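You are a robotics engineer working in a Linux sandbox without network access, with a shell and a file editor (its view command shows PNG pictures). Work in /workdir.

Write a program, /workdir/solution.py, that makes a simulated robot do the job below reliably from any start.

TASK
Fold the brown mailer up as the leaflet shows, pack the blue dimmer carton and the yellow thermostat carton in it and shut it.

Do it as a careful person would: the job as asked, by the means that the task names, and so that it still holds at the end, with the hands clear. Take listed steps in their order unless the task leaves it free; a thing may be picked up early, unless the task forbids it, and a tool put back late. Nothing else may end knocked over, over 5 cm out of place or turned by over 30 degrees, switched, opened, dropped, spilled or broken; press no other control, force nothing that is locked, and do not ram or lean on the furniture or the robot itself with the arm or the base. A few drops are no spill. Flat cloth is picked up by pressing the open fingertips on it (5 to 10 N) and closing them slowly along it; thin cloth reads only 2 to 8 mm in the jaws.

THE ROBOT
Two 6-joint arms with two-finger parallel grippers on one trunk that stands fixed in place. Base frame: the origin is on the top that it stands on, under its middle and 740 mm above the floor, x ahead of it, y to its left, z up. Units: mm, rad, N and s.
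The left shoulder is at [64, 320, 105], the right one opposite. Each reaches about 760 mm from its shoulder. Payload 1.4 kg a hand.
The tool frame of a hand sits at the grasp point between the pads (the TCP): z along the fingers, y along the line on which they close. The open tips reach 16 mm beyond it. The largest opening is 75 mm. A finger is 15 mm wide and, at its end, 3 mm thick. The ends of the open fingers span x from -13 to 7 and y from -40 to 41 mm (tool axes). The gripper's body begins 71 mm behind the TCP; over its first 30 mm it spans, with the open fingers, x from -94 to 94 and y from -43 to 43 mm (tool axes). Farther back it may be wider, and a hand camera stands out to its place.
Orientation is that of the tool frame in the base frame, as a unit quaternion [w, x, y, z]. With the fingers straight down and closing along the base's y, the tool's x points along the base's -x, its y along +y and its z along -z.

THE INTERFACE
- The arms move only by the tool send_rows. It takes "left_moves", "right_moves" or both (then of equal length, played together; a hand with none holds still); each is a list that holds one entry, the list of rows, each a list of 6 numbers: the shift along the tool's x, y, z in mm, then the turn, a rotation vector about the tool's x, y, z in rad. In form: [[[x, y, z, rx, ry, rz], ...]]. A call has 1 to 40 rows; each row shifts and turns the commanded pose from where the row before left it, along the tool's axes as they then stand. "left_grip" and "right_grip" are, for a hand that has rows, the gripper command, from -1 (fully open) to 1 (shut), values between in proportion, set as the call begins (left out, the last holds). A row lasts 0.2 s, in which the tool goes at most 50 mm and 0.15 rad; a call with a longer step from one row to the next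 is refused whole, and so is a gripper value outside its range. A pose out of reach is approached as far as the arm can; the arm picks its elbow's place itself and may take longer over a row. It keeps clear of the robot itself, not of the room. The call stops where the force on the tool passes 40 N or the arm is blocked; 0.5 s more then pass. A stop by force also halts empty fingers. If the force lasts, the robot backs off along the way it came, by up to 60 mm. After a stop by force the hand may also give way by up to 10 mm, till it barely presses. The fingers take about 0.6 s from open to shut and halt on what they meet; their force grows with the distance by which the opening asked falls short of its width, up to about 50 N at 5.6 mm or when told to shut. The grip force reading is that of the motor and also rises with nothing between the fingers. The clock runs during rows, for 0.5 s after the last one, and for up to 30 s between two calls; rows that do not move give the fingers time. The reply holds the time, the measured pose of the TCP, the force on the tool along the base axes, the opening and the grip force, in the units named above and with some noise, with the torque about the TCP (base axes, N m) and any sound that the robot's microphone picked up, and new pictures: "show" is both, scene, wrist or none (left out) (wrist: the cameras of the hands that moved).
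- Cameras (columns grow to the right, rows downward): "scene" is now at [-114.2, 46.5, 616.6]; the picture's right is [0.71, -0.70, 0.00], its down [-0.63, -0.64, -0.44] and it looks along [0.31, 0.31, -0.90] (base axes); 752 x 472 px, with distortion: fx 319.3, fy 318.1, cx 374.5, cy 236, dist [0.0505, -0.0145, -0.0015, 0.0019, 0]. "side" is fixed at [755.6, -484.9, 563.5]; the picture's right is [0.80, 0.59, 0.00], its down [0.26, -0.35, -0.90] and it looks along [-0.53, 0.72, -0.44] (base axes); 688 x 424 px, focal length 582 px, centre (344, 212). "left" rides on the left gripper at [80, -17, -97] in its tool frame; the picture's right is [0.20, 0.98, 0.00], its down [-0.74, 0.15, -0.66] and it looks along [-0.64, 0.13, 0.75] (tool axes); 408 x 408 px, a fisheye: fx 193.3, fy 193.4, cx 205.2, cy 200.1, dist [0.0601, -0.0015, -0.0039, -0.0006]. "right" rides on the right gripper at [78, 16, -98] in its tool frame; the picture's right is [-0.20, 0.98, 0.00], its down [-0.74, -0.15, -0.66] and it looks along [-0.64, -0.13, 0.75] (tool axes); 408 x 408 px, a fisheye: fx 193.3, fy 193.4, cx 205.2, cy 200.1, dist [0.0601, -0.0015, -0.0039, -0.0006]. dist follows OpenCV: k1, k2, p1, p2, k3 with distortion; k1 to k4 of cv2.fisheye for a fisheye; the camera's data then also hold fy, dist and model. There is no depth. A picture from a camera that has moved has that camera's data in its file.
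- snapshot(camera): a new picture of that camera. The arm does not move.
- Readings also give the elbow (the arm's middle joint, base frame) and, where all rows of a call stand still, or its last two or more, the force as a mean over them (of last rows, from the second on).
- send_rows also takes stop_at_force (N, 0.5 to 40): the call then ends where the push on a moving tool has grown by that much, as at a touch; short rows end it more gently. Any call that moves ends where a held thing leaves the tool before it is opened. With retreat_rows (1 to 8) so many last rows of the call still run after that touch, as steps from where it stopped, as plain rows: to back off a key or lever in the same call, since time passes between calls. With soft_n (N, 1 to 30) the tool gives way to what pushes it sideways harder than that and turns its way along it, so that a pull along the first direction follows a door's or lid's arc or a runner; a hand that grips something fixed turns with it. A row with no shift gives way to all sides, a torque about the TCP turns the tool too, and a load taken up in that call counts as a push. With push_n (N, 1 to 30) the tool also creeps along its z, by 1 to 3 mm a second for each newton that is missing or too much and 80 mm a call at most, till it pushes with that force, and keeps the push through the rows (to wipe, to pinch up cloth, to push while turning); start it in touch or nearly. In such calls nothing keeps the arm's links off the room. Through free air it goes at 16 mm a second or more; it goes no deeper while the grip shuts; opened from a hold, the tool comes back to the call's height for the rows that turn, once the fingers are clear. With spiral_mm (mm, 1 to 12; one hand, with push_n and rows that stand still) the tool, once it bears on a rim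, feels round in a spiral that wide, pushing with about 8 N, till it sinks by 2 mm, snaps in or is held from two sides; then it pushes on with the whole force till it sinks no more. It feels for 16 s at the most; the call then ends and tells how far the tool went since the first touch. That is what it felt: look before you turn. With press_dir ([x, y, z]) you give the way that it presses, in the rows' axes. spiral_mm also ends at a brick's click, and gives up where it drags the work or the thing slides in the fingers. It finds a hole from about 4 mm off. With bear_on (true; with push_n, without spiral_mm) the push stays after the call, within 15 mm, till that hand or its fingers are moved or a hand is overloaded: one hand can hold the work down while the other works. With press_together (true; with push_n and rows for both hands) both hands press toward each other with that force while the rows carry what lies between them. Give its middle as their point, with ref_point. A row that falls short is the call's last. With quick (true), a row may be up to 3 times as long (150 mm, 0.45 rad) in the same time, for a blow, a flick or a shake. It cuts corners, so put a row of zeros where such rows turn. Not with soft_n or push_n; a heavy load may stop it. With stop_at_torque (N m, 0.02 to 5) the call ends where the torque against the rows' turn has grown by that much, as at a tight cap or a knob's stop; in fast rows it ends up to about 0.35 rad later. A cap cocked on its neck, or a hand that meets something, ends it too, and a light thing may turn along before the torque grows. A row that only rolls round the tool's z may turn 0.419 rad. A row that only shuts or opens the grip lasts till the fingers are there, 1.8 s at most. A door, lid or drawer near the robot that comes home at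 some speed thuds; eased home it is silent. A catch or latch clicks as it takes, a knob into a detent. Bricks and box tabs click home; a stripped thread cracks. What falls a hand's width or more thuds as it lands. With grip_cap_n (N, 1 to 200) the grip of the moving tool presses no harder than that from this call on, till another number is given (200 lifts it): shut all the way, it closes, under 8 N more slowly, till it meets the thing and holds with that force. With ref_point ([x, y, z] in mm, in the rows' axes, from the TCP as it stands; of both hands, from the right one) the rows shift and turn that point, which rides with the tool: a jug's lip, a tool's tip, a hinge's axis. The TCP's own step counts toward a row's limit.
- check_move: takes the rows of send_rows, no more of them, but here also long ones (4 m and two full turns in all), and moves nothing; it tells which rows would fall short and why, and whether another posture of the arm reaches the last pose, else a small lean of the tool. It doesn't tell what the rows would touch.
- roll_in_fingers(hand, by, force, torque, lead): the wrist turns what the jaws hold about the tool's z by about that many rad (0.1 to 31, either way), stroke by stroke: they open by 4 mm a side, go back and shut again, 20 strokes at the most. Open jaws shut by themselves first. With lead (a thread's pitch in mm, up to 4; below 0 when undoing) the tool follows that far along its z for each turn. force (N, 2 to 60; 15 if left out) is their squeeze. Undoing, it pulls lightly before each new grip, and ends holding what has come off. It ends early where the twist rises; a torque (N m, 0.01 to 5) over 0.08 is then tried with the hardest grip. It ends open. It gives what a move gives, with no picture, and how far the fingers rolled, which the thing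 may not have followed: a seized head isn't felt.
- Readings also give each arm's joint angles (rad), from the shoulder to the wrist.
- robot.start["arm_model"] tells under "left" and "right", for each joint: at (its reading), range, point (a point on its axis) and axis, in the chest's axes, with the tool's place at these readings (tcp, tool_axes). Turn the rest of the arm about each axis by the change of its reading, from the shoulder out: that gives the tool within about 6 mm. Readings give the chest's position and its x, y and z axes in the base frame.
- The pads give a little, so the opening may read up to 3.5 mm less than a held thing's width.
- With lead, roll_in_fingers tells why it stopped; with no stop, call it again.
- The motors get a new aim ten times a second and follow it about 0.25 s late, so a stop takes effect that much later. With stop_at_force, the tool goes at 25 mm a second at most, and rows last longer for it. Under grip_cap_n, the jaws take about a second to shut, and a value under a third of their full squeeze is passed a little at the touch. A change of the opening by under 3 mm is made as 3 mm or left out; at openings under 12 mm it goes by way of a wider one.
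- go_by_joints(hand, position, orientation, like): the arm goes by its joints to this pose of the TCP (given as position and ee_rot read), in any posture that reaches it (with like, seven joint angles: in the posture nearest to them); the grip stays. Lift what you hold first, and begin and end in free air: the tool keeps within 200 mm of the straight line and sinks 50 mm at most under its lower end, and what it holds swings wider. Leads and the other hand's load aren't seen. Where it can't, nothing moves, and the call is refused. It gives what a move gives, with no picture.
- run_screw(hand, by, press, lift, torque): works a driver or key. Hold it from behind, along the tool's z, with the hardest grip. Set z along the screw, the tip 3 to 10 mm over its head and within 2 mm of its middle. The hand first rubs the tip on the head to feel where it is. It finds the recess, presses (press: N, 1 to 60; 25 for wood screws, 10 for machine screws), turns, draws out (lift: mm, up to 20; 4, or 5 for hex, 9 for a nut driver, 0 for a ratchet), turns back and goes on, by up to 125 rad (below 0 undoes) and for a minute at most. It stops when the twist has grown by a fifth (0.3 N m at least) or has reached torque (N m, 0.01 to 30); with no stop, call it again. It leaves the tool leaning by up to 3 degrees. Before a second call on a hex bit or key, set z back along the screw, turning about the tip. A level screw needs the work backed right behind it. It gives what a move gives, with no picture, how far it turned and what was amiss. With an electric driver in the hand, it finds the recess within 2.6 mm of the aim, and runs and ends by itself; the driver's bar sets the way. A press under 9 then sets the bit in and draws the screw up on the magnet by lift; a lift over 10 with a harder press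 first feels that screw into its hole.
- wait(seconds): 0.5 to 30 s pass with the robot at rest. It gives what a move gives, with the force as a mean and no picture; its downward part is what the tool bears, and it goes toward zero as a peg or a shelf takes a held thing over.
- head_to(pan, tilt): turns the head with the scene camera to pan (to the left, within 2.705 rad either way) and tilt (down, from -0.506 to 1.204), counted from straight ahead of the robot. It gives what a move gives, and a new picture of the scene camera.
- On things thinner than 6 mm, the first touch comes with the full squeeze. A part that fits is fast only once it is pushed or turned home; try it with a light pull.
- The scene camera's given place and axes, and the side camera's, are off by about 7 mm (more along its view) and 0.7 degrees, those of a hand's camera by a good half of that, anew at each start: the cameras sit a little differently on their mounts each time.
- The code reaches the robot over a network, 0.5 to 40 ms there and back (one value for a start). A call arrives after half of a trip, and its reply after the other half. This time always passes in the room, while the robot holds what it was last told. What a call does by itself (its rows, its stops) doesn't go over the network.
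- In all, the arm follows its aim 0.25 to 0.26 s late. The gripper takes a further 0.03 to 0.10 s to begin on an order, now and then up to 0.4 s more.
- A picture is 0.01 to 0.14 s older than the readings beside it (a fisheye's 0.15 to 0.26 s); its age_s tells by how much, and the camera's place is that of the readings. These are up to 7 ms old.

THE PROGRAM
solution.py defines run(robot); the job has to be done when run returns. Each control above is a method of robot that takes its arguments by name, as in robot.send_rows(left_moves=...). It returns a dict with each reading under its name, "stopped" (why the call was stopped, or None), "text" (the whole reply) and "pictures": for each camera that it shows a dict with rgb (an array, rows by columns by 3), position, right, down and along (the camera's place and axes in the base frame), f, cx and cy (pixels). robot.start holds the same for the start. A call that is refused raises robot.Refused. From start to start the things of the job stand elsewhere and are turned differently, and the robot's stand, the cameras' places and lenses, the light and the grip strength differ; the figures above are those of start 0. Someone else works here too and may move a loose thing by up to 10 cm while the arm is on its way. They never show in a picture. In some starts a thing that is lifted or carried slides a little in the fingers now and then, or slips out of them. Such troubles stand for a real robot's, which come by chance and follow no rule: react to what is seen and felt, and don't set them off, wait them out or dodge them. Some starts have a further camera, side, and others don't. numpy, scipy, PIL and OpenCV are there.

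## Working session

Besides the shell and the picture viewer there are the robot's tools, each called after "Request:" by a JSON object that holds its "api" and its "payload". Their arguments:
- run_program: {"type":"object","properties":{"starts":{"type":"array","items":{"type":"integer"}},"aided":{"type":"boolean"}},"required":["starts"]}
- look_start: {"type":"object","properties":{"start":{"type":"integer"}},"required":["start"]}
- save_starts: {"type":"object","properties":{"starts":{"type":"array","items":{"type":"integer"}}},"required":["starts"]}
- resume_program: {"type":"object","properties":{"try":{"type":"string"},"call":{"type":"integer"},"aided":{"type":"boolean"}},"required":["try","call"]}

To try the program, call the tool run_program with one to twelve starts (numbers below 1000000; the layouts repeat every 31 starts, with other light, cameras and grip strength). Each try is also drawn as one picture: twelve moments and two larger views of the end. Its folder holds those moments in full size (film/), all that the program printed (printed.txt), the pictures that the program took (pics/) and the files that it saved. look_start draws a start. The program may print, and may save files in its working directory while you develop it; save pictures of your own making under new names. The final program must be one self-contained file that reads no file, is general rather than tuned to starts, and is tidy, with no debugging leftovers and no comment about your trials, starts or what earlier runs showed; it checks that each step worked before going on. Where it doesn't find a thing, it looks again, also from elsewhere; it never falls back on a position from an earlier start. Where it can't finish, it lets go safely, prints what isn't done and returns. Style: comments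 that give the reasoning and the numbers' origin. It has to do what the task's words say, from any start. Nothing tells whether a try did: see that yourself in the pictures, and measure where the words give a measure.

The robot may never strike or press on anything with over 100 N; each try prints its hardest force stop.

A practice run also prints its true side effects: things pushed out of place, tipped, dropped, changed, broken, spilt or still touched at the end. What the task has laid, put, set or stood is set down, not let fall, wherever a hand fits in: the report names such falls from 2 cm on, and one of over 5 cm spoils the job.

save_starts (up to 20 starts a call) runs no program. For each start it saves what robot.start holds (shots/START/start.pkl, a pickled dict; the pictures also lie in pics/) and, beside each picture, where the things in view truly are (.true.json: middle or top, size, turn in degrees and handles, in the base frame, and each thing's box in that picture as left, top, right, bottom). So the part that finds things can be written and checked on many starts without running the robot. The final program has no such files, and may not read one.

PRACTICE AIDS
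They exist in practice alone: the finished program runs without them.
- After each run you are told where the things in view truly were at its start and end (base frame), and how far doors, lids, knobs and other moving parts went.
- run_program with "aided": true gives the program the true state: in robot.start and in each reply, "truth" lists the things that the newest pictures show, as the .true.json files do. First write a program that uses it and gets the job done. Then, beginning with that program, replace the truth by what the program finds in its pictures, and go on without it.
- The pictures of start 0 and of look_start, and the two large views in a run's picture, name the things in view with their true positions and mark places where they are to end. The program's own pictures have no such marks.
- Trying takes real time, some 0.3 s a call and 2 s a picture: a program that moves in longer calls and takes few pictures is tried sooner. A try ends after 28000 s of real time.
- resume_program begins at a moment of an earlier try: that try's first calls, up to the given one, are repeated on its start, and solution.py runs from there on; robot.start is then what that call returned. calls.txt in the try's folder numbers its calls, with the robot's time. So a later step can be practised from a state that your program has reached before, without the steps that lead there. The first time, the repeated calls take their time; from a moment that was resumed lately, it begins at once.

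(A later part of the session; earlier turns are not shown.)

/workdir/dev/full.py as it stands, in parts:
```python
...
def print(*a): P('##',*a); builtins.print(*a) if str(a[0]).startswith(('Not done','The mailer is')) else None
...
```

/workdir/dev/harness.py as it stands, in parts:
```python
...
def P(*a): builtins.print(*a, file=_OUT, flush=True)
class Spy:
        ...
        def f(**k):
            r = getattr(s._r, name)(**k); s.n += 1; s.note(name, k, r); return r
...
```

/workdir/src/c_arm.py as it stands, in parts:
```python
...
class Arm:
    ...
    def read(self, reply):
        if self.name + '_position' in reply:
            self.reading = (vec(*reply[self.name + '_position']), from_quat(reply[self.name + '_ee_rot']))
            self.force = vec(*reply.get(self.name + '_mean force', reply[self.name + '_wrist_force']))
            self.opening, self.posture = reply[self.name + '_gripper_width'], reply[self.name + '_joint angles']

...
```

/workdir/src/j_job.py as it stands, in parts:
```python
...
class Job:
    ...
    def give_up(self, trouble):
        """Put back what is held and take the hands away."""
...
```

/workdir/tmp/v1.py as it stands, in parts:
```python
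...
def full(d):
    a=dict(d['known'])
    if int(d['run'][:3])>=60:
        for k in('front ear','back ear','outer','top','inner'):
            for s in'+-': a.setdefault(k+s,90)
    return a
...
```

```bash
cd /workdir && cp -r src tmp/src_097 && cat b.sh && ./b.sh "NOTES=('roll','tuck','fold the wings')" && wc -l src/*.py solution.py && ls runs | tail -15
```

```text
#!/bin/bash
# b.sh [extra python line] : dev build of the whole job
cd /workdir; cat src/*.py dev/harness.py dev/full.py > solution.py
for a in "$@"; do if [ -f "$a" ]; then cat "$a" >> solution.py; else echo "$a" >> solution.py; fi; done; python3 -m py_compile solution.py
   255 src/a_geom.py
   104 src/b2_model.py
   190 src/b3_see.py
   131 src/b4_room.py
   119 src/b_flat.py
   313 src/c_arm.py
    80 src/d_cal.py
    71 src/e_drag.py
   313 src/f_fold.py
   209 src/g_side.py
    53 src/h_pack.py
   161 src/i_lid.py
   409 src/j_job.py
  2500 solution.py
  4908 total
095_start95
095_start97
095_start99
096_start139
096_start142
096_start143
096_start144
096_start145
096_start146
096_start148
096_start150
096_start151
096_start152
096_start153
096_start154
```

```bash
cd /workdir && cat src/j_job.py && cat dev/harness.py dev/full.py
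```

```text
# ------------------------------------------------------------------ the job

# The mailer's poses that leave the joints most room: lid to one side while the walls are raised, then away from the robot.
SIDEWAYS = (vec(285, -15, 196 * RAD), vec(285, 15, -16 * RAD))
FACING = (vec(295, 0, -90 * RAD),)
PARKS = ((230, 400), (200, 470), (330, 450), (120, 520), (300, 330))      # ahead and aside
HEAD = vec(-100, 0, 617)
EASY = .3                                # strain that is not worth moving the mailer for


def apart(a, b):
    """How much two poses of the mailer differ, on the scale of strain: 200 mm or 60 degrees count as one."""
    return np.linalg.norm(a[:2] - b[:2]) / 200 + abs(wrap(a[2] - b[2])) / (60 * RAD)


class Step:
    """A part of the job: how it is done, how to tell that it is, and where. Its place has to suit all `trials`."""

    def __init__(self, name, act, done, places=FACING, trials=None, needed=True):
        self.name, self.act, self.done, self.places, self.trials, self.needed = name, act, done, places, trials or [act], needed
        self.tried_at = []

    def is_open(self, mailer):
        return not self.done(mailer) and (self.needed or len(self.tried_at) < 2)

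    def dislike(self, pose):
        """How far a pose is from the ideal; a place where the step has failed more than once counts as farther."""
        failures = sum(np.exp(-(apart(pose, tried) / .25) ** 2) for tried in self.tried_at)
        return min(apart(pose, ideal) for ideal in self.places) / 2 + .4 * max(failures - 1, 0)


class Job:
    def __init__(self, robot):
        self.body = Body(robot)
        self.survey = Survey(self.body)
        self.cartons = [Carton('blue', 'dimmer', (50, 75, 22), 27), Carton('yellow', 'thermostat', (42, 62, 18), -35)]
        self.mailer = self.room = self.obstacles = None
        self.left_to_do = ['find the mailer']

    # -- looking

    def know(self, mailer):
        self.mailer = mailer
        around = [self.room] + [carton for carton in self.cartons if not (carton.packed or carton.lies_in(mailer) or self.holder(carton))]
        self.body.things = around + [mailer]
        self.obstacles = cKDTree(as_balls(around)[:, :3])

    def holder(self, carton):
        return next((arm for arm in self.body.arms if arm.load is carton), None)

    def others(self):
        """What else may look like card."""
        return self.room.patches

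    def park(self, arms, showing, choice=0):
        """Take arms aside, to where they hide least of some points from the head; a later choice takes them elsewhere."""
        things, rays = as_balls(self.body.things), showing - HEAD
        rays /= np.linalg.norm(rays, axis=1)[:, None]
        for arm in sorted(arms, key=lambda arm: -arm.pose()[0][2]):           # the upper hand is the freer one
            options = []
            for k, place in enumerate(PARKS):
                pose = parked(arm, *place)
                balls = arm.balls(arm.nearest(pose)[0], 75)
                to = balls[:, :3] - HEAD
                hidden = (rays @ to.T > np.sqrt((to ** 2).sum(1) - balls[:, 3] ** 2)).any(1).mean()
                options.append((hidden + max(0, 1 - gap_between(balls, things) / 30) + .01 * k, pose))
            options.sort(key=lambda option: option[0])
            pose = options[min(choice, len(options) - 1)][1]
            if np.linalg.norm(arm.aim()[0] - pose[0]) > 10:
                self.body.travel(arm, pose, None if arm.load else 75)

    def look(self, before=None):
        """See where and how the mailer stands, beginning from what is expected, and from what it was `before`."""
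        guesses, found = [self.mailer], []
        for choice in range(3):
            try:
                self.park(self.body.arms, self.mailer.cloud(), choice)
            except Trouble as trouble:
                self.recover(trouble)
            view = self.body.head_view()
            if before or any(self.mailer.angles.values()):
                mailer, sighting = see_mailer(view, guesses, self.others())
            else:                                                        # nothing has been folded yet
                mailer, sighting = follow_mailer(view, find_blank([view]) or self.mailer, self.others())
            doubt, shown = sighting.doubt(mailer)
            found.append((doubt + max(0, .6 - shown), mailer))
            self.body.seen(mailer, doubt, shown)
            if found[-1][0] < .03:
                break
            guesses = [mailer, before or self.mailer]
        doubt, mailer = min(found, key=lambda pair: pair[0])
        if doubt > .15:
            raise Trouble('the mailer cannot be made out')
        self.know(mailer)

    def glance(self):
        """A picture past the arms, and the mailer where it lies in it; None if too little of it shows."""
        view = self.body.head_view()
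        mailer, sighting = follow_mailer(view, self.mailer, self.others())
        doubt, shown = sighting.doubt(mailer)
        self.body.seen(mailer, doubt, shown)
        return view, mailer if doubt < .05 and shown > .35 else None

    def check_unmoved(self):
        """The hands follow a small shift of the mailer. After a larger one (20 mm or 6 degrees) they have to begin anew."""
        mailer = self.glance()[1]
        if mailer:
            before, self.mailer.pose = self.mailer.pose, mailer.pose
            if apart(before, mailer.pose) > .1:
                raise Trouble('the mailer has been moved')

    def look_round(self):
        """Find the blank and what stands round it. The arms hide a part, so the head looks again once they are aside."""
        def views():
            return [self.body.head_view(pan) for pan in (1, -1, 0)]

        first = views()
        blank = find_blank(first) or find_blank([self.body.head_view(pan) for pan in (1.8, .5, -.5, -1.8)])
        if not blank:
            raise Trouble('the mailer is nowhere to be seen')
        self.room = Room(first, [blank])
        self.know(blank)
        self.calibrate(range(3))
        for view in first:
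            view.R, view.t = remounted(view.given, self.body.head_shift)
        second = views()
        self.room = Room(first + second, [follow_mailer(first[-1], blank, ())[0], self.mailer])
        for carton in self.cartons:
            any(carton.find(view, self.room.area(), self.room, self.mailer) for view in second + first)
        self.know(self.mailer)

    def calibrate(self, numbers):
        """Picture the blank with both hands, and with the head before and after, to be sure that it has lain still."""
        for _ in range(3):
            self.park(self.body.arms, self.mailer.cloud())
            self.know(self.glance()[1] or self.mailer)
            shots = {arm: [] for arm in self.body.arms}
            for arm in self.body.arms:
                for number in numbers:
                    pose = survey_pose(arm, self.mailer, number)
                    if self.strain([lambda body, _: body.travel(arm, pose, 75)], 1, lying=False) < 1:
                        self.body.travel(arm, pose, 75)
                        shots[arm].append((self.body.hand_view(arm), arm.joints()))
                self.park([arm], self.mailer.cloud())
            view, mailer = self.glance()
            if mailer and apart(mailer.pose, self.mailer.pose) < .02:
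                self.mailer.pose = self.survey.enter(mailer.pose, view, shots)
                self.body.surveyed(self.survey)
                if min(map(self.survey.count, self.body.arms)) >= 2 * len(self.survey.poses):
                    return
                numbers = [number + len(numbers) for number in numbers]
            elif not mailer:
                self.look()
        if min(map(self.survey.count, self.body.arms)) < 2:
            raise Trouble('the hands\' cameras cannot make out the blank')

    # -- finding the mailer a place

    def strain(self, acts, limit, pose=None, lying=True):
        """Rehearse acts with the mailer at a pose; gives infinity once the strain passes the limit."""
        mailer, rehearsal = self.mailer.copy(), Rehearsal(self.body, self.room, self.obstacles, limit)
        mailer.pose = mailer.pose if pose is None else pose
        try:
            for act in acts:
                if lying:
                    rehearsal.lay(mailer)
                act(rehearsal, mailer)
        except Trouble:
            return np.inf
        return max(rehearsal.strain, EASY)

    def best_place(self, step, limit):
        """The mailer's pose for a step that costs least in strain and in distance from the ideal, if under the limit."""
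        grid = np.mgrid[-90:61:15, -240:241:20, -40:41:10].reshape(3, -1).T * (1, 1, RAD)
        ease = 40 if self.mailer.angles['back'] < 15 else 4               # a standing lid leaves little to slide the mailer by
        turns = [abs(wrap(ideal[2] - self.mailer.pose[2])) / ease for ideal in step.places]
        options = [(step.dislike(ideal + off) + turn - min(turns), ideal + off) for ideal, turn in zip(step.places, turns) for off in grid]
        best = None
        for distance, pose in sorted(options, key=lambda option: option[0]):
            if distance + EASY >= limit:
                break
            cost = distance + self.strain(step.trials, limit - distance, pose)
            if cost < limit:
                best, limit = pose, cost
        return best, limit

    def way_to(self, goal):
        """Poses that lead the mailer to a goal, by a detour if else it would sweep things or tip off the table."""
        start, shape = self.mailer.pose, within(self.mailer.pose, self.mailer.cloud())

        def cost(corners):
            total = 0
            for a, b in zip([start] + corners, corners):
                count = int(apart(a, b) * 8) + 1
                for cloud in (placed(between(a, b, u), shape) for u in np.arange(1, count + 1) / count):
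                    posts = (cdist(cloud[cloud[:, 2] > 20], POSTS[:, :3]) - POSTS[:, 3]).min(initial=99)     # a lid would box an arm in
                    near = 30 - min(self.obstacles.query(cloud, distance_upper_bound=30)[0].min(), posts / 2.5, 30)
                    total += (1 + (near / 8) ** 2 + (max(0, 35 - self.room.support([cloud.mean(0)])) / 8) ** 2) * apart(a, b) / count
            return total

        straight = cost([goal])
        if straight > 1.5 * apart(start, goal) + .3:
            vias = [between(start, goal, u) + (dx, dy, 0) for u in (0, .5, 1) for dx in (-60, 0, 60) for dy in (-120, -60, 0, 60, 120)]
            via = min(vias, key=lambda via: cost([via, goal]))
            if cost([via, goal]) < .8 * straight:
                return [via, goal]
        return [goal]

    def slide(self, goal, failures):
        """One stroke of both hands toward a pose. They slip a little, so it aims a little farther; after a failure, less far."""
        start, angles = self.mailer.pose, self.mailer.angles
        points = [p for p in PRESS_POINTS if (p[1] < 0 or angles['back'] < 15) and (p[1] > -59 or angles['front'] < 15)]
        for u in (1.15, .7, .5, .35, .25, .15)[failures:]:
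            for paths in islice(plan_strokes(self.body, self.room, points, start, between(start, goal, u)), 30):
                if self.strain([partial(stroke, paths=paths)], .6, lying=False) < np.inf:
                    self.body.last_look = self.check_unmoved
                    self.mailer.pose = between(start, goal, .8 * u * stroke(self.body, self.mailer, paths))
                    mailer = self.glance()[1]
                    return self.know(mailer) if mailer else self.look()
        raise Trouble('the hands cannot slide the blank')

    def carry(self, corners):
        """Take the mailer along a way, or as much of it as one hand can do."""
        corners = [self.mailer.pose] + corners
        way = [between(a, b, u) for a, b in zip(corners, corners[1:]) for u in np.linspace(0, 1, int(apart(a, b) * 5) + 2)[1:]]
        for count in (len(way), len(way) // 2 + 1, len(way) // 4 + 1):
            acts = [partial(carry, way=way[:count], arm=arm, side=side, x=x)
                    for arm in self.body.arms if not arm.load for side in (arm.side, -arm.side) for x in (45, 0, -45)]
            strains = [self.strain([act], 1.2, lying=False) for act in acts]
            if min(strains) < np.inf:
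                return self.perform(acts[np.argmin(strains)])
        raise Trouble('no hand can move the box')

    def place(self, step):
        """Move the mailer till it lies well for a step."""
        def cost():
            return self.strain(step.trials, 1.7) + step.dislike(self.mailer.pose)

        if len(self.mailer.locked) == 2 and self.mailer.angles['lid'] > 22:         # a lowered lid leaves no wall to take it by
            return
        margin = .15 if self.mailer.angles['front'] > 50 else .25        # carrying is exact, sliding is not
        goal, least = self.best_place(step, min(cost() - margin, 2.5))
        self.body.planned(step, cost(), goal, least)
        failures = 0
        for moves in range(9 if goal is not None else 0):
            try:
                way = self.way_to(goal)
                self.carry(way) if self.mailer.angles['front'] > 50 else self.slide(way[0], failures)
            except Trouble as trouble:
                failures += 1
                self.recover(trouble)
                self.look()
            if cost() < least + margin + .03 * moves or failures > 3:
                break
            if apart(self.mailer.pose, goal) < .1:                       # it is there, but its flaps stand otherwise than was thought
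                goal, least = self.best_place(step, min(cost() - margin, 2.5))
                if goal is None or apart(self.mailer.pose, goal) < .06 and cost() < np.inf:
                    break
        if cost() == np.inf:
            raise Trouble(f'there is no room to {step.name}')

    # -- doing

    def recover(self, trouble):
        """Let go of the mailer and back off, the upper hand first: the lower one keeps it from springing away."""
        print(trouble)
        self.body.last_look = None
        for arm in sorted(self.body.arms, key=lambda arm: -arm.pose()[0][2]):
            if arm.load and not self.body.holds(arm, arm.load.size[0] - 6):
                arm.load = None
            point, R = arm.pose()
            if point[2] < 100 or self.mailer and gap_between(arm.balls(), as_balls([self.mailer])) < 5:
                with suppress(Trouble):
                    self.body.move({arm: (point, R)}, rest=3)
                    if not arm.load:
                        self.body.move({arm: (point, R)}, rest=2, grip={arm: min(arm.opening + 20, 75)}, grip_cap_n=200)
                with suppress(Trouble):
                    self.body.move({arm: (point - 55 * R[:, 2] + 10 * UP, R)}, step=15)

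    def perform(self, act):
        before, self.body.last_look = self.mailer.copy(), self.check_unmoved
        try:
            act(self.body, self.mailer)
        except Trouble as trouble:
            self.recover(trouble)
        self.body.last_look = None
        self.look(before)

    def find_carton(self, carton):
        """Look for a carton with the head, and tell whether it was found."""
        pan = 0 if carton.pose is None else np.arctan2(carton.pose[1], carton.pose[0] - HEAD[0])
        for choice, pans in enumerate(([pan], [pan, 1, -1], [0, 1.8, -1.8])):
            self.park(self.body.arms, carton.cloud() if carton.pose is not None else self.mailer.cloud(), choice)
            if any(carton.find(self.body.head_view(pan), self.room.area(), self.room, self.mailer) for pan in pans):
                self.know(self.mailer)
                return True
        return False

    def fetch(self, carton):
        """Pick a carton up. The lid may hide it from the head; the hand's own camera has the last word on where it lies."""
        seen = False
        for _ in range(3):
            if not (seen or self.find_carton(carton)) and carton.pose is None:
                break
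            hand = choose_grasp(self.body, carton)
            arm, expected = hand.arm, carton.pose
            hand.reach(vec(0, 0, 92 if carton.foot == 3 else 62), carton.grasp, min(carton.size[0] + 26, 75))
            around = placed(expected, [(130 * cosd(a), 130 * sind(a), 20) for a in range(0, 360, 45)])
            if seen := carton.find(self.body.hand_view(arm), around, self.room, self.mailer):
                carton.pose[2] = expected[2] + wrap(2 * (carton.pose[2] - expected[2])) / 2
                self.body.carton_seen(carton, expected)
                if apart(carton.pose, expected) < .3:
                    return take_carton(hand, carton)
        raise Trouble(f'the {carton.name} cannot be found')

    def pack(self, carton, body, mailer):
        arm = self.holder(carton)
        if not arm:
            body.last_look = None
            self.fetch(carton)
            arm, body.last_look = self.holder(carton), self.check_unmoved
        self.know(mailer)
        hand, berth = Hand(body, arm, mailer, 1), vec(carton.berth, 3, 3)
        hand.reach(berth + vec(0, -9, 95), PACKING, None)
        if not body.holds(arm, carton.size[0] - 6):
            raise Trouble(f'the {carton.name} has slipped out')
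        set_down(hand, berth, PACKING)
        carton.pose = np.r_[placed(mailer.pose, berth)[:2], mailer.pose[2]]
        carton.packed = self.find_carton(carton) and carton.lies_in(mailer)

    def stages(self):
        """The leaflet's steps. Within a stage, one that has come undone is done again."""
        def past(angle, *names):
            return lambda mailer: all(mailer.angles[name] > angle for name in names)

        def creased(side):
            return lambda mailer: sum(mailer.angles[name] for name in side_creases(side)[2:]) > 72

        def ears_in(side):                                               # a creased side wall hides all but an ear that is left outside
            return lambda mailer: past(5 if creased(side)(mailer) else 55, *side_creases(side)[:2])(mailer)

        def over_box(body, mailer):
            for arm in body.arms:
                body.lay(mailer)
                Hand(body, arm, mailer, 1).reach(vec(0, -6, 98), PACKING)

        def floor_lifted(body, mailer):
            for angle in (12, 25, 39) if mailer.angles['back'] < 28 else ():
                body.lay(mailer.copy({'floor': angle, 'back': angle}))

        yield [Step('raise the back wall', raise_back_wall, past(62, 'back'), SIDEWAYS, [floor_lifted, raise_back_wall, raise_front_wall]),
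               Step('raise the front wall', raise_front_wall, past(62, 'front'), SIDEWAYS),
               Step('press the front wall home', raise_front_wall, past(78, 'front'), SIDEWAYS, needed=False)]
        # The side that has less room comes first: creased, it is shorter.
        sides = sorted((1, -1), key=lambda side: self.obstacles.query(vec(295, -200 * side, 0))[0])
        word = {1: 'right', -1: 'left'}
        yield ([Step(f'fold the {word[s]} ears in', partial(fold_ears, side=s), ears_in(s)) for s in sides]
               + [Step(f'crease the {word[s]} side wall', partial(crease_side, side=s), creased(s)) for s in sides]
               + [Step('right the long walls', partial(right_walls, side=sides[1]), past(77, 'front', 'back'), needed=False)]
               + [Step(f'roll the {word[s]} side wall over', partial(roll_side, side=s), lambda mailer, s=s: s in mailer.locked) for s in sides])
        yield [Step(f'pack the {carton.name}', partial(self.pack, carton), lambda _, carton=carton: carton.packed, trials=[over_box])
               for carton in self.cartons]
        yield [Step('fold the wings and the tuck', fold_lid_flaps, past(75, 'wing+', 'wing-'))]
        # Left to itself the lid springs back to under 55 degrees; only a tuck that is inside the front wall holds it lower.
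        yield [Step('lower the lid', lower_lid, past(22, 'lid'), trials=[lower_lid, tuck_in, press_shut]),
               Step('tuck the lid in', tuck_in, past(57, 'lid')), Step('press the lid shut', press_shut, past(84, 'lid'))]

    def do(self):
        self.look_round()
        self.place(next(self.stages())[0])
        self.calibrate(range(3, 6))
        self.work()

    def work(self):
        stages = list(self.stages())
        for k, stage in enumerate(stages):
            while step := next((step for step in stage if step.is_open(self.mailer)), None):
                self.left_to_do = [step.name for step in stage if step.needed and step.is_open(self.mailer)]
                self.left_to_do += [step.name for later in stages[k + 1:] for step in later if step.needed]
                if len(step.tried_at) == 5:
                    raise Trouble(f'could not {step.name}')
                self.place(step)
                step.tried_at.append(self.mailer.pose)
                self.body.begin(step)
                self.perform(step.act)

    def give_up(self, trouble):
        """Put back what is held and take the hands away."""
        self.recover(trouble)
        for arm in self.body.arms:
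            with suppress(Trouble):
                if arm.load:
                    hand = Hand(self.body, arm, arm.load, 1)
                    hand.reach(90 * UP, arm.load.grasp, None)
                    set_down(hand, arm.load.foot * UP, arm.load.grasp)
                if self.mailer:
                    self.park([arm], self.mailer.cloud())
        print('Not done:', '; '.join(self.left_to_do))


def run(robot):
    job = Job(robot)
    try:
        job.do()
        print('The mailer is folded, packed and shut.')
    except Trouble as trouble:
        job.give_up(trouble)

# ================================================================== DEV HARNESS
import pickle, time, traceback
np.set_printoptions(precision=1, suppress=True, linewidth=220)
_OUT = open('out.txt', 'w')
import builtins
def P(*a): builtins.print(*a, file=_OUT, flush=True)
class Spy:
    def __init__(s, robot):
        s._r = robot; s.start = robot.start; s.Refused = robot.Refused; s.T = {}; s.log = []; s.n = 0; s.t = 0; s.body = None; s.tag = ''
        s.note('start', {}, robot.start)
    def note(s, name, k, r):
        s.t = r.get('t', s.t)
        if r.get('truth'):
            s.T = {t['name'].replace('brown mailer ', ''): t for t in r['truth']}
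            if 'brown mailer' in s.T: s.M = s.T['brown mailer']
        cm = {a.name: (a.command, a.offset.copy(), a.mount) for a in s.body.arms} if s.body else None
        s.log.append(dict(n=s.n, name=name, tag=s.tag, args={a: b for a, b in k.items() if 'moves' not in a}, reply=dict(r), cmd=cm))
        if r.get('stopped') or 'out of reach' in r.get('text', ''):
            P(f'  !! call {s.n} {s.tag}:', (r.get('stopped') or [l for l in r['text'].split('\n') if 'reach' in l][0])[:260])
        for l in r.get('text', '').split('\n'):
            if any(w in l for w in ('sound', 'click', 'heard', 'thud')): P(f'  ~~ call {s.n} {s.tag}:', l[:160])
    def __getattr__(s, name):
        def f(**k):
            r = getattr(s._r, name)(**k); s.n += 1; s.note(name, k, r); return r
        return f
    def pose(s): return vec(*s.M['centre'][:2], s.M['yaw'] * RAD)
    def ang(s, n): return s.T[n]['now'] if n in s.T else float('nan')
    def hinges(s):
        sh = lambda n: ''.join(w[0] for w in n.split())
        return ' '.join(f"{sh(n)}={v['now']:.0f}" for n, v in sorted(s.T.items()) if abs(v.get('now', 0)) > 1.5)
    def rep(s, tag, *arms):
        t = f'{s.n} {tag}:'
        if hasattr(s, 'M'):
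            m = s.pose(); Rm = rot_z(m[2]); c = vec(m[0], m[1], 0)
            for a in arms:
                p = a.pose()[0]
                t += f" {a.name[0]} {Rm.T @ (p - c)} e{Rm.T @ (p - a.aim()[0])} F{Rm.T @ a.force} w{a.opening:.0f}"
            t += f" | M{s.M['centre'][:2]} {s.M['yaw']} t{s.M['tilt']} " + s.hinges()
        P(t)
def main(f):
    def run(robot):
        spy = Spy(robot); t0 = time.process_time()
        try: f(spy)
        except Exception as e: P('EXC', ' < '.join(f'{f.name}:{f.lineno}' for f in traceback.extract_tb(e.__traceback__)[:0:-1]), repr(e)[:200])
        P(f'calls {spy.n} t {spy.t} cpu {time.process_time() - t0:.0f}', time.strftime('%H:%M:%S'))
        pickle.dump(spy.log, open('log.pkl', 'wb'))
    return run
# dev hooks for the whole job
import builtins
def print(*a): P('##',*a); builtins.print(*a) if str(a[0]).startswith(('Not done','The mailer is')) else None
SH={'front':'f','back':'b','lid':'l','tuck':'t'}
def short(n): return SH.get(n) or ''.join(w[0] for w in n[:-1].split())+n[-1]
def truth_angles(r):
    out={}
    for n,v in r.T.items():
        if 'now' not in v: continue
        w=n.split(); sd={'right':'+','left':'-'}.get(w[0],''); k=' '.join(w[1:] if sd else w)
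        k={'front wall':'front','back wall':'back','tuck flap':'tuck','outer wall':'outer','wall top':'top','inner wall':'inner','lid wing':'wing'}.get(k,k)
        out[k+sd]=v['now']
    return out
def _seen(b,m,doubt,shown):
    r=b.robot; T=truth_angles(r); s=f'{r.n} t{r.t:.0f} seen {m.pose[:2].round()} {wrap(m.pose[2])/RAD:.0f} d{doubt:.3f} s{shown:.2f}'
    if hasattr(r,'M'): e=m.pose-r.pose(); s+=f" e{e[:2]} {wrap(e[2])/RAD:.1f}"+(f" TILT{r.M['tilt']}" if r.M['tilt']>2 else '')
    import sys
    if sys._getframe(1).f_code.co_name=='look':
        fixed=[n for sd in m.locked for n in side_creases(sd)]
        s+=' '+' '.join(f"{short(n)}{a:.0f}"+(f"({T[n]:.0f})" if n in T and abs(T[n]-a)>4 else '') for n,a in m.angles.items() if n!='floor' and n not in fixed and max(abs(a),abs(T.get(n,0)))>6)
        if m.locked: s+=f' L{sorted(m.locked)}'
    else: s='   '+s
    P(s)
Body.seen=_seen
Body.surveyed=lambda b,S:P('survey',[S.count(a) for a in (None,*b.arms)],*[a.offset/([RAD]*6+[1]*3) for a in b.arms],b.head_shift,((S.poses[-1]-b.robot.pose()+[0,0,np.pi])%[1e9,1e9,2*np.pi]*[0,0,1/RAD]-[0,0,180])[2:] if hasattr(b.robot,'M') else '',(S.poses[-1]-b.robot.pose())[:2] if hasattr(b.robot,'M') else '')
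Body.planned=lambda b,step,cost,goal,least:P(f'   plan {step.name}: here {cost:.2f}'+('' if goal is None else f' -> {(goal*[1,1,1/RAD]).round()} {least:.2f}')+f' cpu{time.process_time():.0f}')
def _begin(b,step):
    r=b.robot; r.tag=step.name; P(f'== {r.n} t{r.t:.0f} {step.name} #{len(step.tried_at)}')
    j=r.job; pickle.dump(dict(n=r.n,arms=[(a.offset,a.mount,a.command) for a in b.arms],head=b.head_shift,m=vars(j.mailer),room=vars(j.room),cartons=[vars(c) for c in j.cartons],step=step.name),open(f'state{r.n}.pkl','wb'))
Body.begin=_begin
def _cs(b,c,exp):
    t=b.robot.T.get(c.name); P(f'   carton {c.colour} {c.pose[:2]} {c.pose[2]/RAD:.0f} foot{c.foot} w{c.size[0]} vs head {(c.pose-exp)*[1,1,1/RAD]}',c.pose[:2]-t['centre'][:2] if t else '')
Body.carton_seen=_cs
NOTES=(); LATEST=1e11
def _note(b,tag,*a):
    r=b.robot
    if r.tag.startswith(NOTES):
        r.rep('      '+tag,*[a for a in b.arms if a.pose()[0][2]<108 or abs(a.pose()[0][1])<300])
Body.note=_note; Rehearsal.note=lambda *a:None
_Job=Job
class Job(_Job):
    def __init__(s,r): P('wall',time.strftime('%H:%M:%S')); assert time.time()<LATEST; super().__init__(r); r.job=s; r.body=s.body
run=main(run)
```

```bash
cd /workdir && python3 - <<'E'
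import sys
sys.path.insert(0,'/workdir/tmp'); from ed import *
sub('j_job',"""    except Trouble as trouble:
        job.give_up(trouble)""","""    except Exception as trouble:                                         # whatever has gone wrong, the hands have to let go
        job.give_up(trouble)""")
s=open('dev/full.py').read()
s=s.replace("def print(*a): P('##',*a); ","def print(*a): P('##',*a); isinstance(a[0],Exception) and not isinstance(a[0],Trouble) and P('EXC',' < '.join(f'{f.name}:{f.lineno}' for f in traceback.extract_tb(a[0].__traceback__)[::-1]),repr(a[0])[:200]); ")
open('dev/full.py','w').write(s)
E
./b.sh "NOTES=('roll','tuck','fold the wings')"; for r in 094 095 096; do echo $r $(ls runs | grep ^$r | sed 's/.*start//' | awk '{printf "%d(%d) ", $1, $1%31}'); done
```

```text
094 62(0) 64(2) 65(3) 67(5) 70(8) 71(9) 73(11) 76(14) 77(15) 84(22) 85(23) 87(25)
095 100(7) 103(10) 105(12) 106(13) 108(15) 109(16) 110(17) 115(22) 94(1) 95(2) 97(4) 99(6)
096 139(15) 142(18) 143(19) 144(20) 145(21) 146(22) 148(24) 150(26) 151(27) 152(28) 153(29) 154(30)
```

Request:
{"api": "run_program", "payload": {"starts": [142,109,139,145,148,155,157,158,160,166,169,178], "aided": true}}

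```text
start 142: the program ran to its end; ended at 1315 s after 549 calls; force stops 0; side effects: none; picture: runs/097_start142/film.png
truly, at the start (base frame, mm): brown mailer middle [258.0, 191.0, 2.0], turned 67.0 degrees; blue dimmer carton middle [192.0, 568.0, 19.0], turned 57.0 degrees; brown mailer inside top [255.0, 192.0, 3.0], turned 67.0 degrees; yellow thermostat carton middle [117.0, 618.0, 17.0], turned 57.0 degrees; brown mailer right front ear middle [386.0, 262.0, 2.0], turned to -0.0 degrees (shut 90.0, open 0.0); brown mailer right wall top middle [322.0, 338.0, 2.0], turned to 0.0 degrees (shut 90.0, open 0.0); brown mailer right outer wall middle [308.0, 306.0, 2.0], turned to -0.0 degrees (shut 90.0, open 0.0); brown mailer right inner wall middle [335.0, 369.0, 2.0], turned to 0.0 degrees (shut 90.0, open 0.0); brown mailer front wall middle [341.0, 155.0, 2.0], turned to 0.0 degrees (shut 90.0, open 0.0); brown mailer right back ear middle [222.0, 333.0, 2.0], turned to 0.0 degrees (shut 90.0, open 0.0); brown mailer back wall middle [175.0, 227.0, 2.0], turned to -0.0 degrees (shut 90.0, open 0.0); brown mailer left front ear middle [294.0, 49.0, 2.0], turned to -0.0 degrees (shut 90.0, open 0.0); brown mailer right lid wing middle [135.0, 359.0, 2.0], turned to 0.0 degrees (shut 90.0, open 0.0); brown mailer left outer wall middle [209.0, 76.0, 2.0], turned to -0.0 degrees (shut 90.0, open 0.0); brown mailer lid middle [94.0, 262.0, 2.0], turned to -0.0 degrees (shut 90.0, open 0.0); brown mailer left back ear middle [131.0, 119.0, 2.0], turned to 0.0 degrees (shut 90.0, open 0.0)
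truly, at the end (base frame, mm): brown mailer middle [299.0, 11.0, 2.0], turned -95.0 degrees; blue dimmer carton middle [301.0, -19.0, 14.0], turned -4.0 degrees; brown mailer inside top [303.0, 11.0, 3.0], turned -95.0 degrees; yellow thermostat carton middle [305.0, 50.0, 12.0], turned -5.0 degrees; order board middle [159.0, 602.0, 4.0], turned 56.0 degrees; brown mailer left front ear middle [273.0, 104.0, 32.0], turned to 89.5 degrees (shut 90.0, open 0.0); brown mailer left wall top middle [306.0, 101.0, 65.0], turned to 81.8 degrees (shut 90.0, open 0.0); brown mailer left outer wall middle [307.0, 105.0, 33.0], turned to 89.6 degrees (shut 90.0, open 0.0); brown mailer left inner wall middle [306.0, 98.0, 35.0], turned to 97.5 degrees (shut 90.0, open 0.0); brown mailer right wall top middle [291.0, -78.0, 65.0], turned to 84.3 degrees (shut 90.0, open 0.0); brown mailer left lid wing middle [306.0, 89.0, 39.0], turned to 100.6 degrees (shut 90.0, open 0.0); brown mailer right outer wall middle [291.0, -82.0, 33.0], turned to 89.6 degrees (shut 90.0, open 0.0); brown mailer left back ear middle [338.0, 99.0, 31.0], turned to 89.5 degrees (shut 90.0, open 0.0); brown mailer right front ear middle [259.0, -76.0, 32.0], turned to 89.5 degrees (shut 90.0, open 0.0); brown mailer right inner wall middle [292.0, -75.0, 34.0], turned to 95.0 degrees (shut 90.0, open 0.0); brown mailer right back ear middle [324.0, -81.0, 31.0], turned to 89.5 degrees (shut 90.0, open 0.0)
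truly, parts that move: brown mailer right front ear turns from 90 (shut) to 0 (open) degrees: -0 at the start, -67.9 to 151.3 on the way, 89.5 at the end; brown mailer right wall top turns from 90 (shut) to 0 (open) degrees: 0 at the start, -1.8 to 111.7 on the way, 84.3 at the end; brown mailer right outer wall turns from 90 (shut) to 0 (open) degrees: -0 at the start, -0.1 to 90.4 on the way, 89.6 at the end; brown mailer right inner wall turns from 90 (shut) to 0 (open) degrees: 0 at the start, -0.6 to 106.6 on the way, 95 at the end; brown mailer front wall turns from 90 (shut) to 0 (open) degrees: 0 at the start, 0 to 159.5 on the way, 89.5 at the end; brown mailer right back ear turns from 90 (shut) to 0 (open) degrees: 0 at the start, -71.4 to 146.8 on the way, 89.5 at the end; brown mailer back wall turns from 90 (shut) to 0 (open) degrees: -0 at the start, -0 to 160.8 on the way, 90.9 at the end; brown mailer left front ear turns from 90 (shut) to 0 (open) degrees: -0 at the start, -72.9 to 156.1 on the way, 89.5 at the end
The mailer is folded, packed and shut.

start 109: the program ran to its end; ended at 1197 s after 497 calls; force stops 0; side effects: none; picture: runs/097_start109/film.png
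truly, at the start (base frame, mm): brown mailer middle [268.0, 198.0, 2.0], turned 60.0 degrees; blue dimmer carton middle [99.0, 649.0, 19.0], turned -142.0 degrees; brown mailer inside top [264.0, 200.0, 3.0], turned 60.0 degrees; yellow thermostat carton middle [155.0, 578.0, 17.0], turned -142.0 degrees; brown mailer right front ear middle [403.0, 254.0, 2.0], turned to -0.0 degrees (shut 90.0, open 0.0); brown mailer right wall top middle [348.0, 337.0, 2.0], turned to 0.0 degrees (shut 90.0, open 0.0); brown mailer right outer wall middle [330.0, 306.0, 2.0], turned to -0.0 degrees (shut 90.0, open 0.0); brown mailer right inner wall middle [365.0, 366.0, 2.0], turned to 0.0 degrees (shut 90.0, open 0.0); brown mailer front wall middle [346.0, 153.0, 2.0], turned to 0.0 degrees (shut 90.0, open 0.0); brown mailer right back ear middle [248.0, 343.0, 2.0], turned to 0.0 degrees (shut 90.0, open 0.0); brown mailer back wall middle [189.0, 243.0, 2.0], turned to -0.0 degrees (shut 90.0, open 0.0); brown mailer right lid wing middle [164.0, 379.0, 2.0], turned to 0.0 degrees (shut 90.0, open 0.0); brown mailer left front ear middle [287.0, 53.0, 2.0], turned to -0.0 degrees (shut 90.0, open 0.0); brown mailer left outer wall middle [205.0, 90.0, 2.0], turned to -0.0 degrees (shut 90.0, open 0.0); brown mailer lid middle [112.0, 288.0, 2.0], turned to -0.0 degrees (shut 90.0, open 0.0); brown mailer left back ear middle [133.0, 142.0, 2.0], turned to 0.0 degrees (shut 90.0, open 0.0)
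truly, at the end (base frame, mm): brown mailer middle [333.0, -33.0, 2.0], turned -90.0 degrees; yellow thermostat carton middle [333.0, 4.0, 12.0], turned 180.0 degrees; order board middle [127.0, 620.0, 4.0], turned -142.0 degrees; brown mailer right front ear middle [300.0, -123.0, 32.0], turned to 89.5 degrees (shut 90.0, open 0.0); brown mailer right wall top middle [333.0, -123.0, 65.0], turned to 86.3 degrees (shut 90.0, open 0.0); brown mailer right outer wall middle [333.0, -127.0, 33.0], turned to 89.6 degrees (shut 90.0, open 0.0); brown mailer right inner wall middle [333.0, -120.0, 34.0], turned to 93.0 degrees (shut 90.0, open 0.0); brown mailer right lid wing middle [334.0, -110.0, 39.0], turned to 103.1 degrees (shut 90.0, open 0.0); brown mailer right back ear middle [365.0, -123.0, 31.0], turned to 89.5 degrees (shut 90.0, open 0.0); brown mailer left front ear middle [300.0, 57.0, 32.0], turned to 89.5 degrees (shut 90.0, open 0.0); brown mailer left wall top middle [333.0, 57.0, 65.0], turned to 83.0 degrees (shut 90.0, open 0.0); brown mailer left outer wall middle [333.0, 60.0, 33.0], turned to 89.6 degrees (shut 90.0, open 0.0); brown mailer left inner wall middle [333.0, 53.0, 34.0], turned to 96.3 degrees (shut 90.0, open 0.0); brown mailer left lid wing middle [333.0, 44.0, 39.0], turned to 101.0 degrees (shut 90.0, open 0.0); brown mailer left back ear middle [365.0, 57.0, 31.0], turned to 89.5 degrees (shut 90.0, open 0.0); brown mailer front wall middle [273.0, -33.0, 33.0], turned to 89.3 degrees (shut 90.0, open 0.0)
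truly, parts that move: brown mailer right front ear turns from 90 (shut) to 0 (open) degrees: -0 at the start, -69.6 to 153.7 on the way, 89.5 at the end; brown mailer right wall top turns from 90 (shut) to 0 (open) degrees: 0 at the start, -1.1 to 122.9 on the way, 86.3 at the end; brown mailer right outer wall turns from 90 (shut) to 0 (open) degrees: -0 at the start, -0.1 to 90.3 on the way, 89.6 at the end; brown mailer right inner wall turns from 90 (shut) to 0 (open) degrees: 0 at the start, -0.1 to 110.5 on the way, 93 at the end; brown mailer front wall turns from 90 (shut) to 0 (open) degrees: 0 at the start, 0 to 159.5 on the way, 89.3 at the end; brown mailer right back ear turns from 90 (shut) to 0 (open) degrees: 0 at the start, -70.3 to 156.4 on the way, 89.5 at the end; brown mailer back wall turns from 90 (shut) to 0 (open) degrees: -0 at the start, -0 to 160.5 on the way, 91.1 at the end; brown mailer right lid wing turns from 90 (shut) to 0 (open) degrees: 0 at the start, -4.6 to 172 on the way, 103.1 at the end
The mailer is folded, packed and shut.

start 139: the program ran to its end; ended at 2095 s after 816 calls; force stops 1, the hardest at 40 N; side effects: goods board was pushed out of place; picture: runs/097_start139/film.png
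truly, at the start (base frame, mm): brown mailer middle [178.0, -177.0, 2.0], turned 59.0 degrees; blue dimmer carton middle [385.0, 104.0, 19.0], turned -125.0 degrees; brown mailer inside top [175.0, -175.0, 3.0], turned 59.0 degrees; yellow thermostat carton middle [458.0, 52.0, 17.0], turned -125.0 degrees; order board middle [420.0, 79.0, 4.0], turned -125.0 degrees; brown mailer front wall middle [255.0, -224.0, 2.0], turned to 0.0 degrees (shut 90.0, open 0.0); brown mailer right front ear middle [315.0, -125.0, 2.0], turned to -0.0 degrees (shut 90.0, open 0.0); brown mailer left front ear middle [194.0, -323.0, 2.0], turned to -0.0 degrees (shut 90.0, open 0.0); brown mailer right inner wall middle [279.0, -12.0, 2.0], turned to 0.0 degrees (shut 90.0, open 0.0); brown mailer right outer wall middle [243.0, -71.0, 2.0], turned to -0.0 degrees (shut 90.0, open 0.0); brown mailer left outer wall middle [113.0, -284.0, 2.0], turned to -0.0 degrees (shut 90.0, open 0.0); brown mailer right wall top middle [261.0, -41.0, 2.0], turned to 0.0 degrees (shut 90.0, open 0.0); brown mailer left wall top middle [95.0, -314.0, 2.0], turned to 0.0 degrees (shut 90.0, open 0.0); brown mailer left inner wall middle [77.0, -343.0, 2.0], turned to 0.0 degrees (shut 90.0, open 0.0); brown mailer back wall middle [101.0, -130.0, 2.0], turned to -0.0 degrees (shut 90.0, open 0.0); brown mailer right back ear middle [163.0, -32.0, 2.0], turned to 0.0 degrees (shut 90.0, open 0.0)
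truly, at the end (base frame, mm): brown mailer middle [232.0, -11.0, 2.0], turned -87.0 degrees; blue dimmer carton middle [231.0, -40.0, 14.0], turned -177.0 degrees; brown mailer inside top [236.0, -11.0, 3.0], turned -87.0 degrees; yellow thermostat carton middle [226.0, 26.0, 12.0], turned -176.0 degrees; order board middle [368.0, 198.0, 4.0], turned -167.0 degrees; brown mailer right wall top middle [236.0, -101.0, 65.0], turned to 83.2 degrees (shut 90.0, open 0.0); brown mailer right outer wall middle [236.0, -104.0, 33.0], turned to 89.6 degrees (shut 90.0, open 0.0); brown mailer right front ear middle [203.0, -102.0, 32.0], turned to 89.5 degrees (shut 90.0, open 0.0); brown mailer right inner wall middle [236.0, -97.0, 34.0], turned to 96.1 degrees (shut 90.0, open 0.0); brown mailer right back ear middle [268.0, -99.0, 31.0], turned to 89.5 degrees (shut 90.0, open 0.0); brown mailer left wall top middle [228.0, 79.0, 65.0], turned to 83.7 degrees (shut 90.0, open 0.0); brown mailer right lid wing middle [236.0, -87.0, 39.0], turned to 103.1 degrees (shut 90.0, open 0.0); brown mailer left outer wall middle [228.0, 83.0, 33.0], turned to 89.6 degrees (shut 90.0, open 0.0); brown mailer left inner wall middle [228.0, 76.0, 34.0], turned to 95.6 degrees (shut 90.0, open 0.0); brown mailer left front ear middle [195.0, 78.0, 32.0], turned to 89.5 degrees (shut 90.0, open 0.0); brown mailer left lid wing middle [229.0, 67.0, 39.0], turned to 101.0 degrees (shut 90.0, open 0.0)
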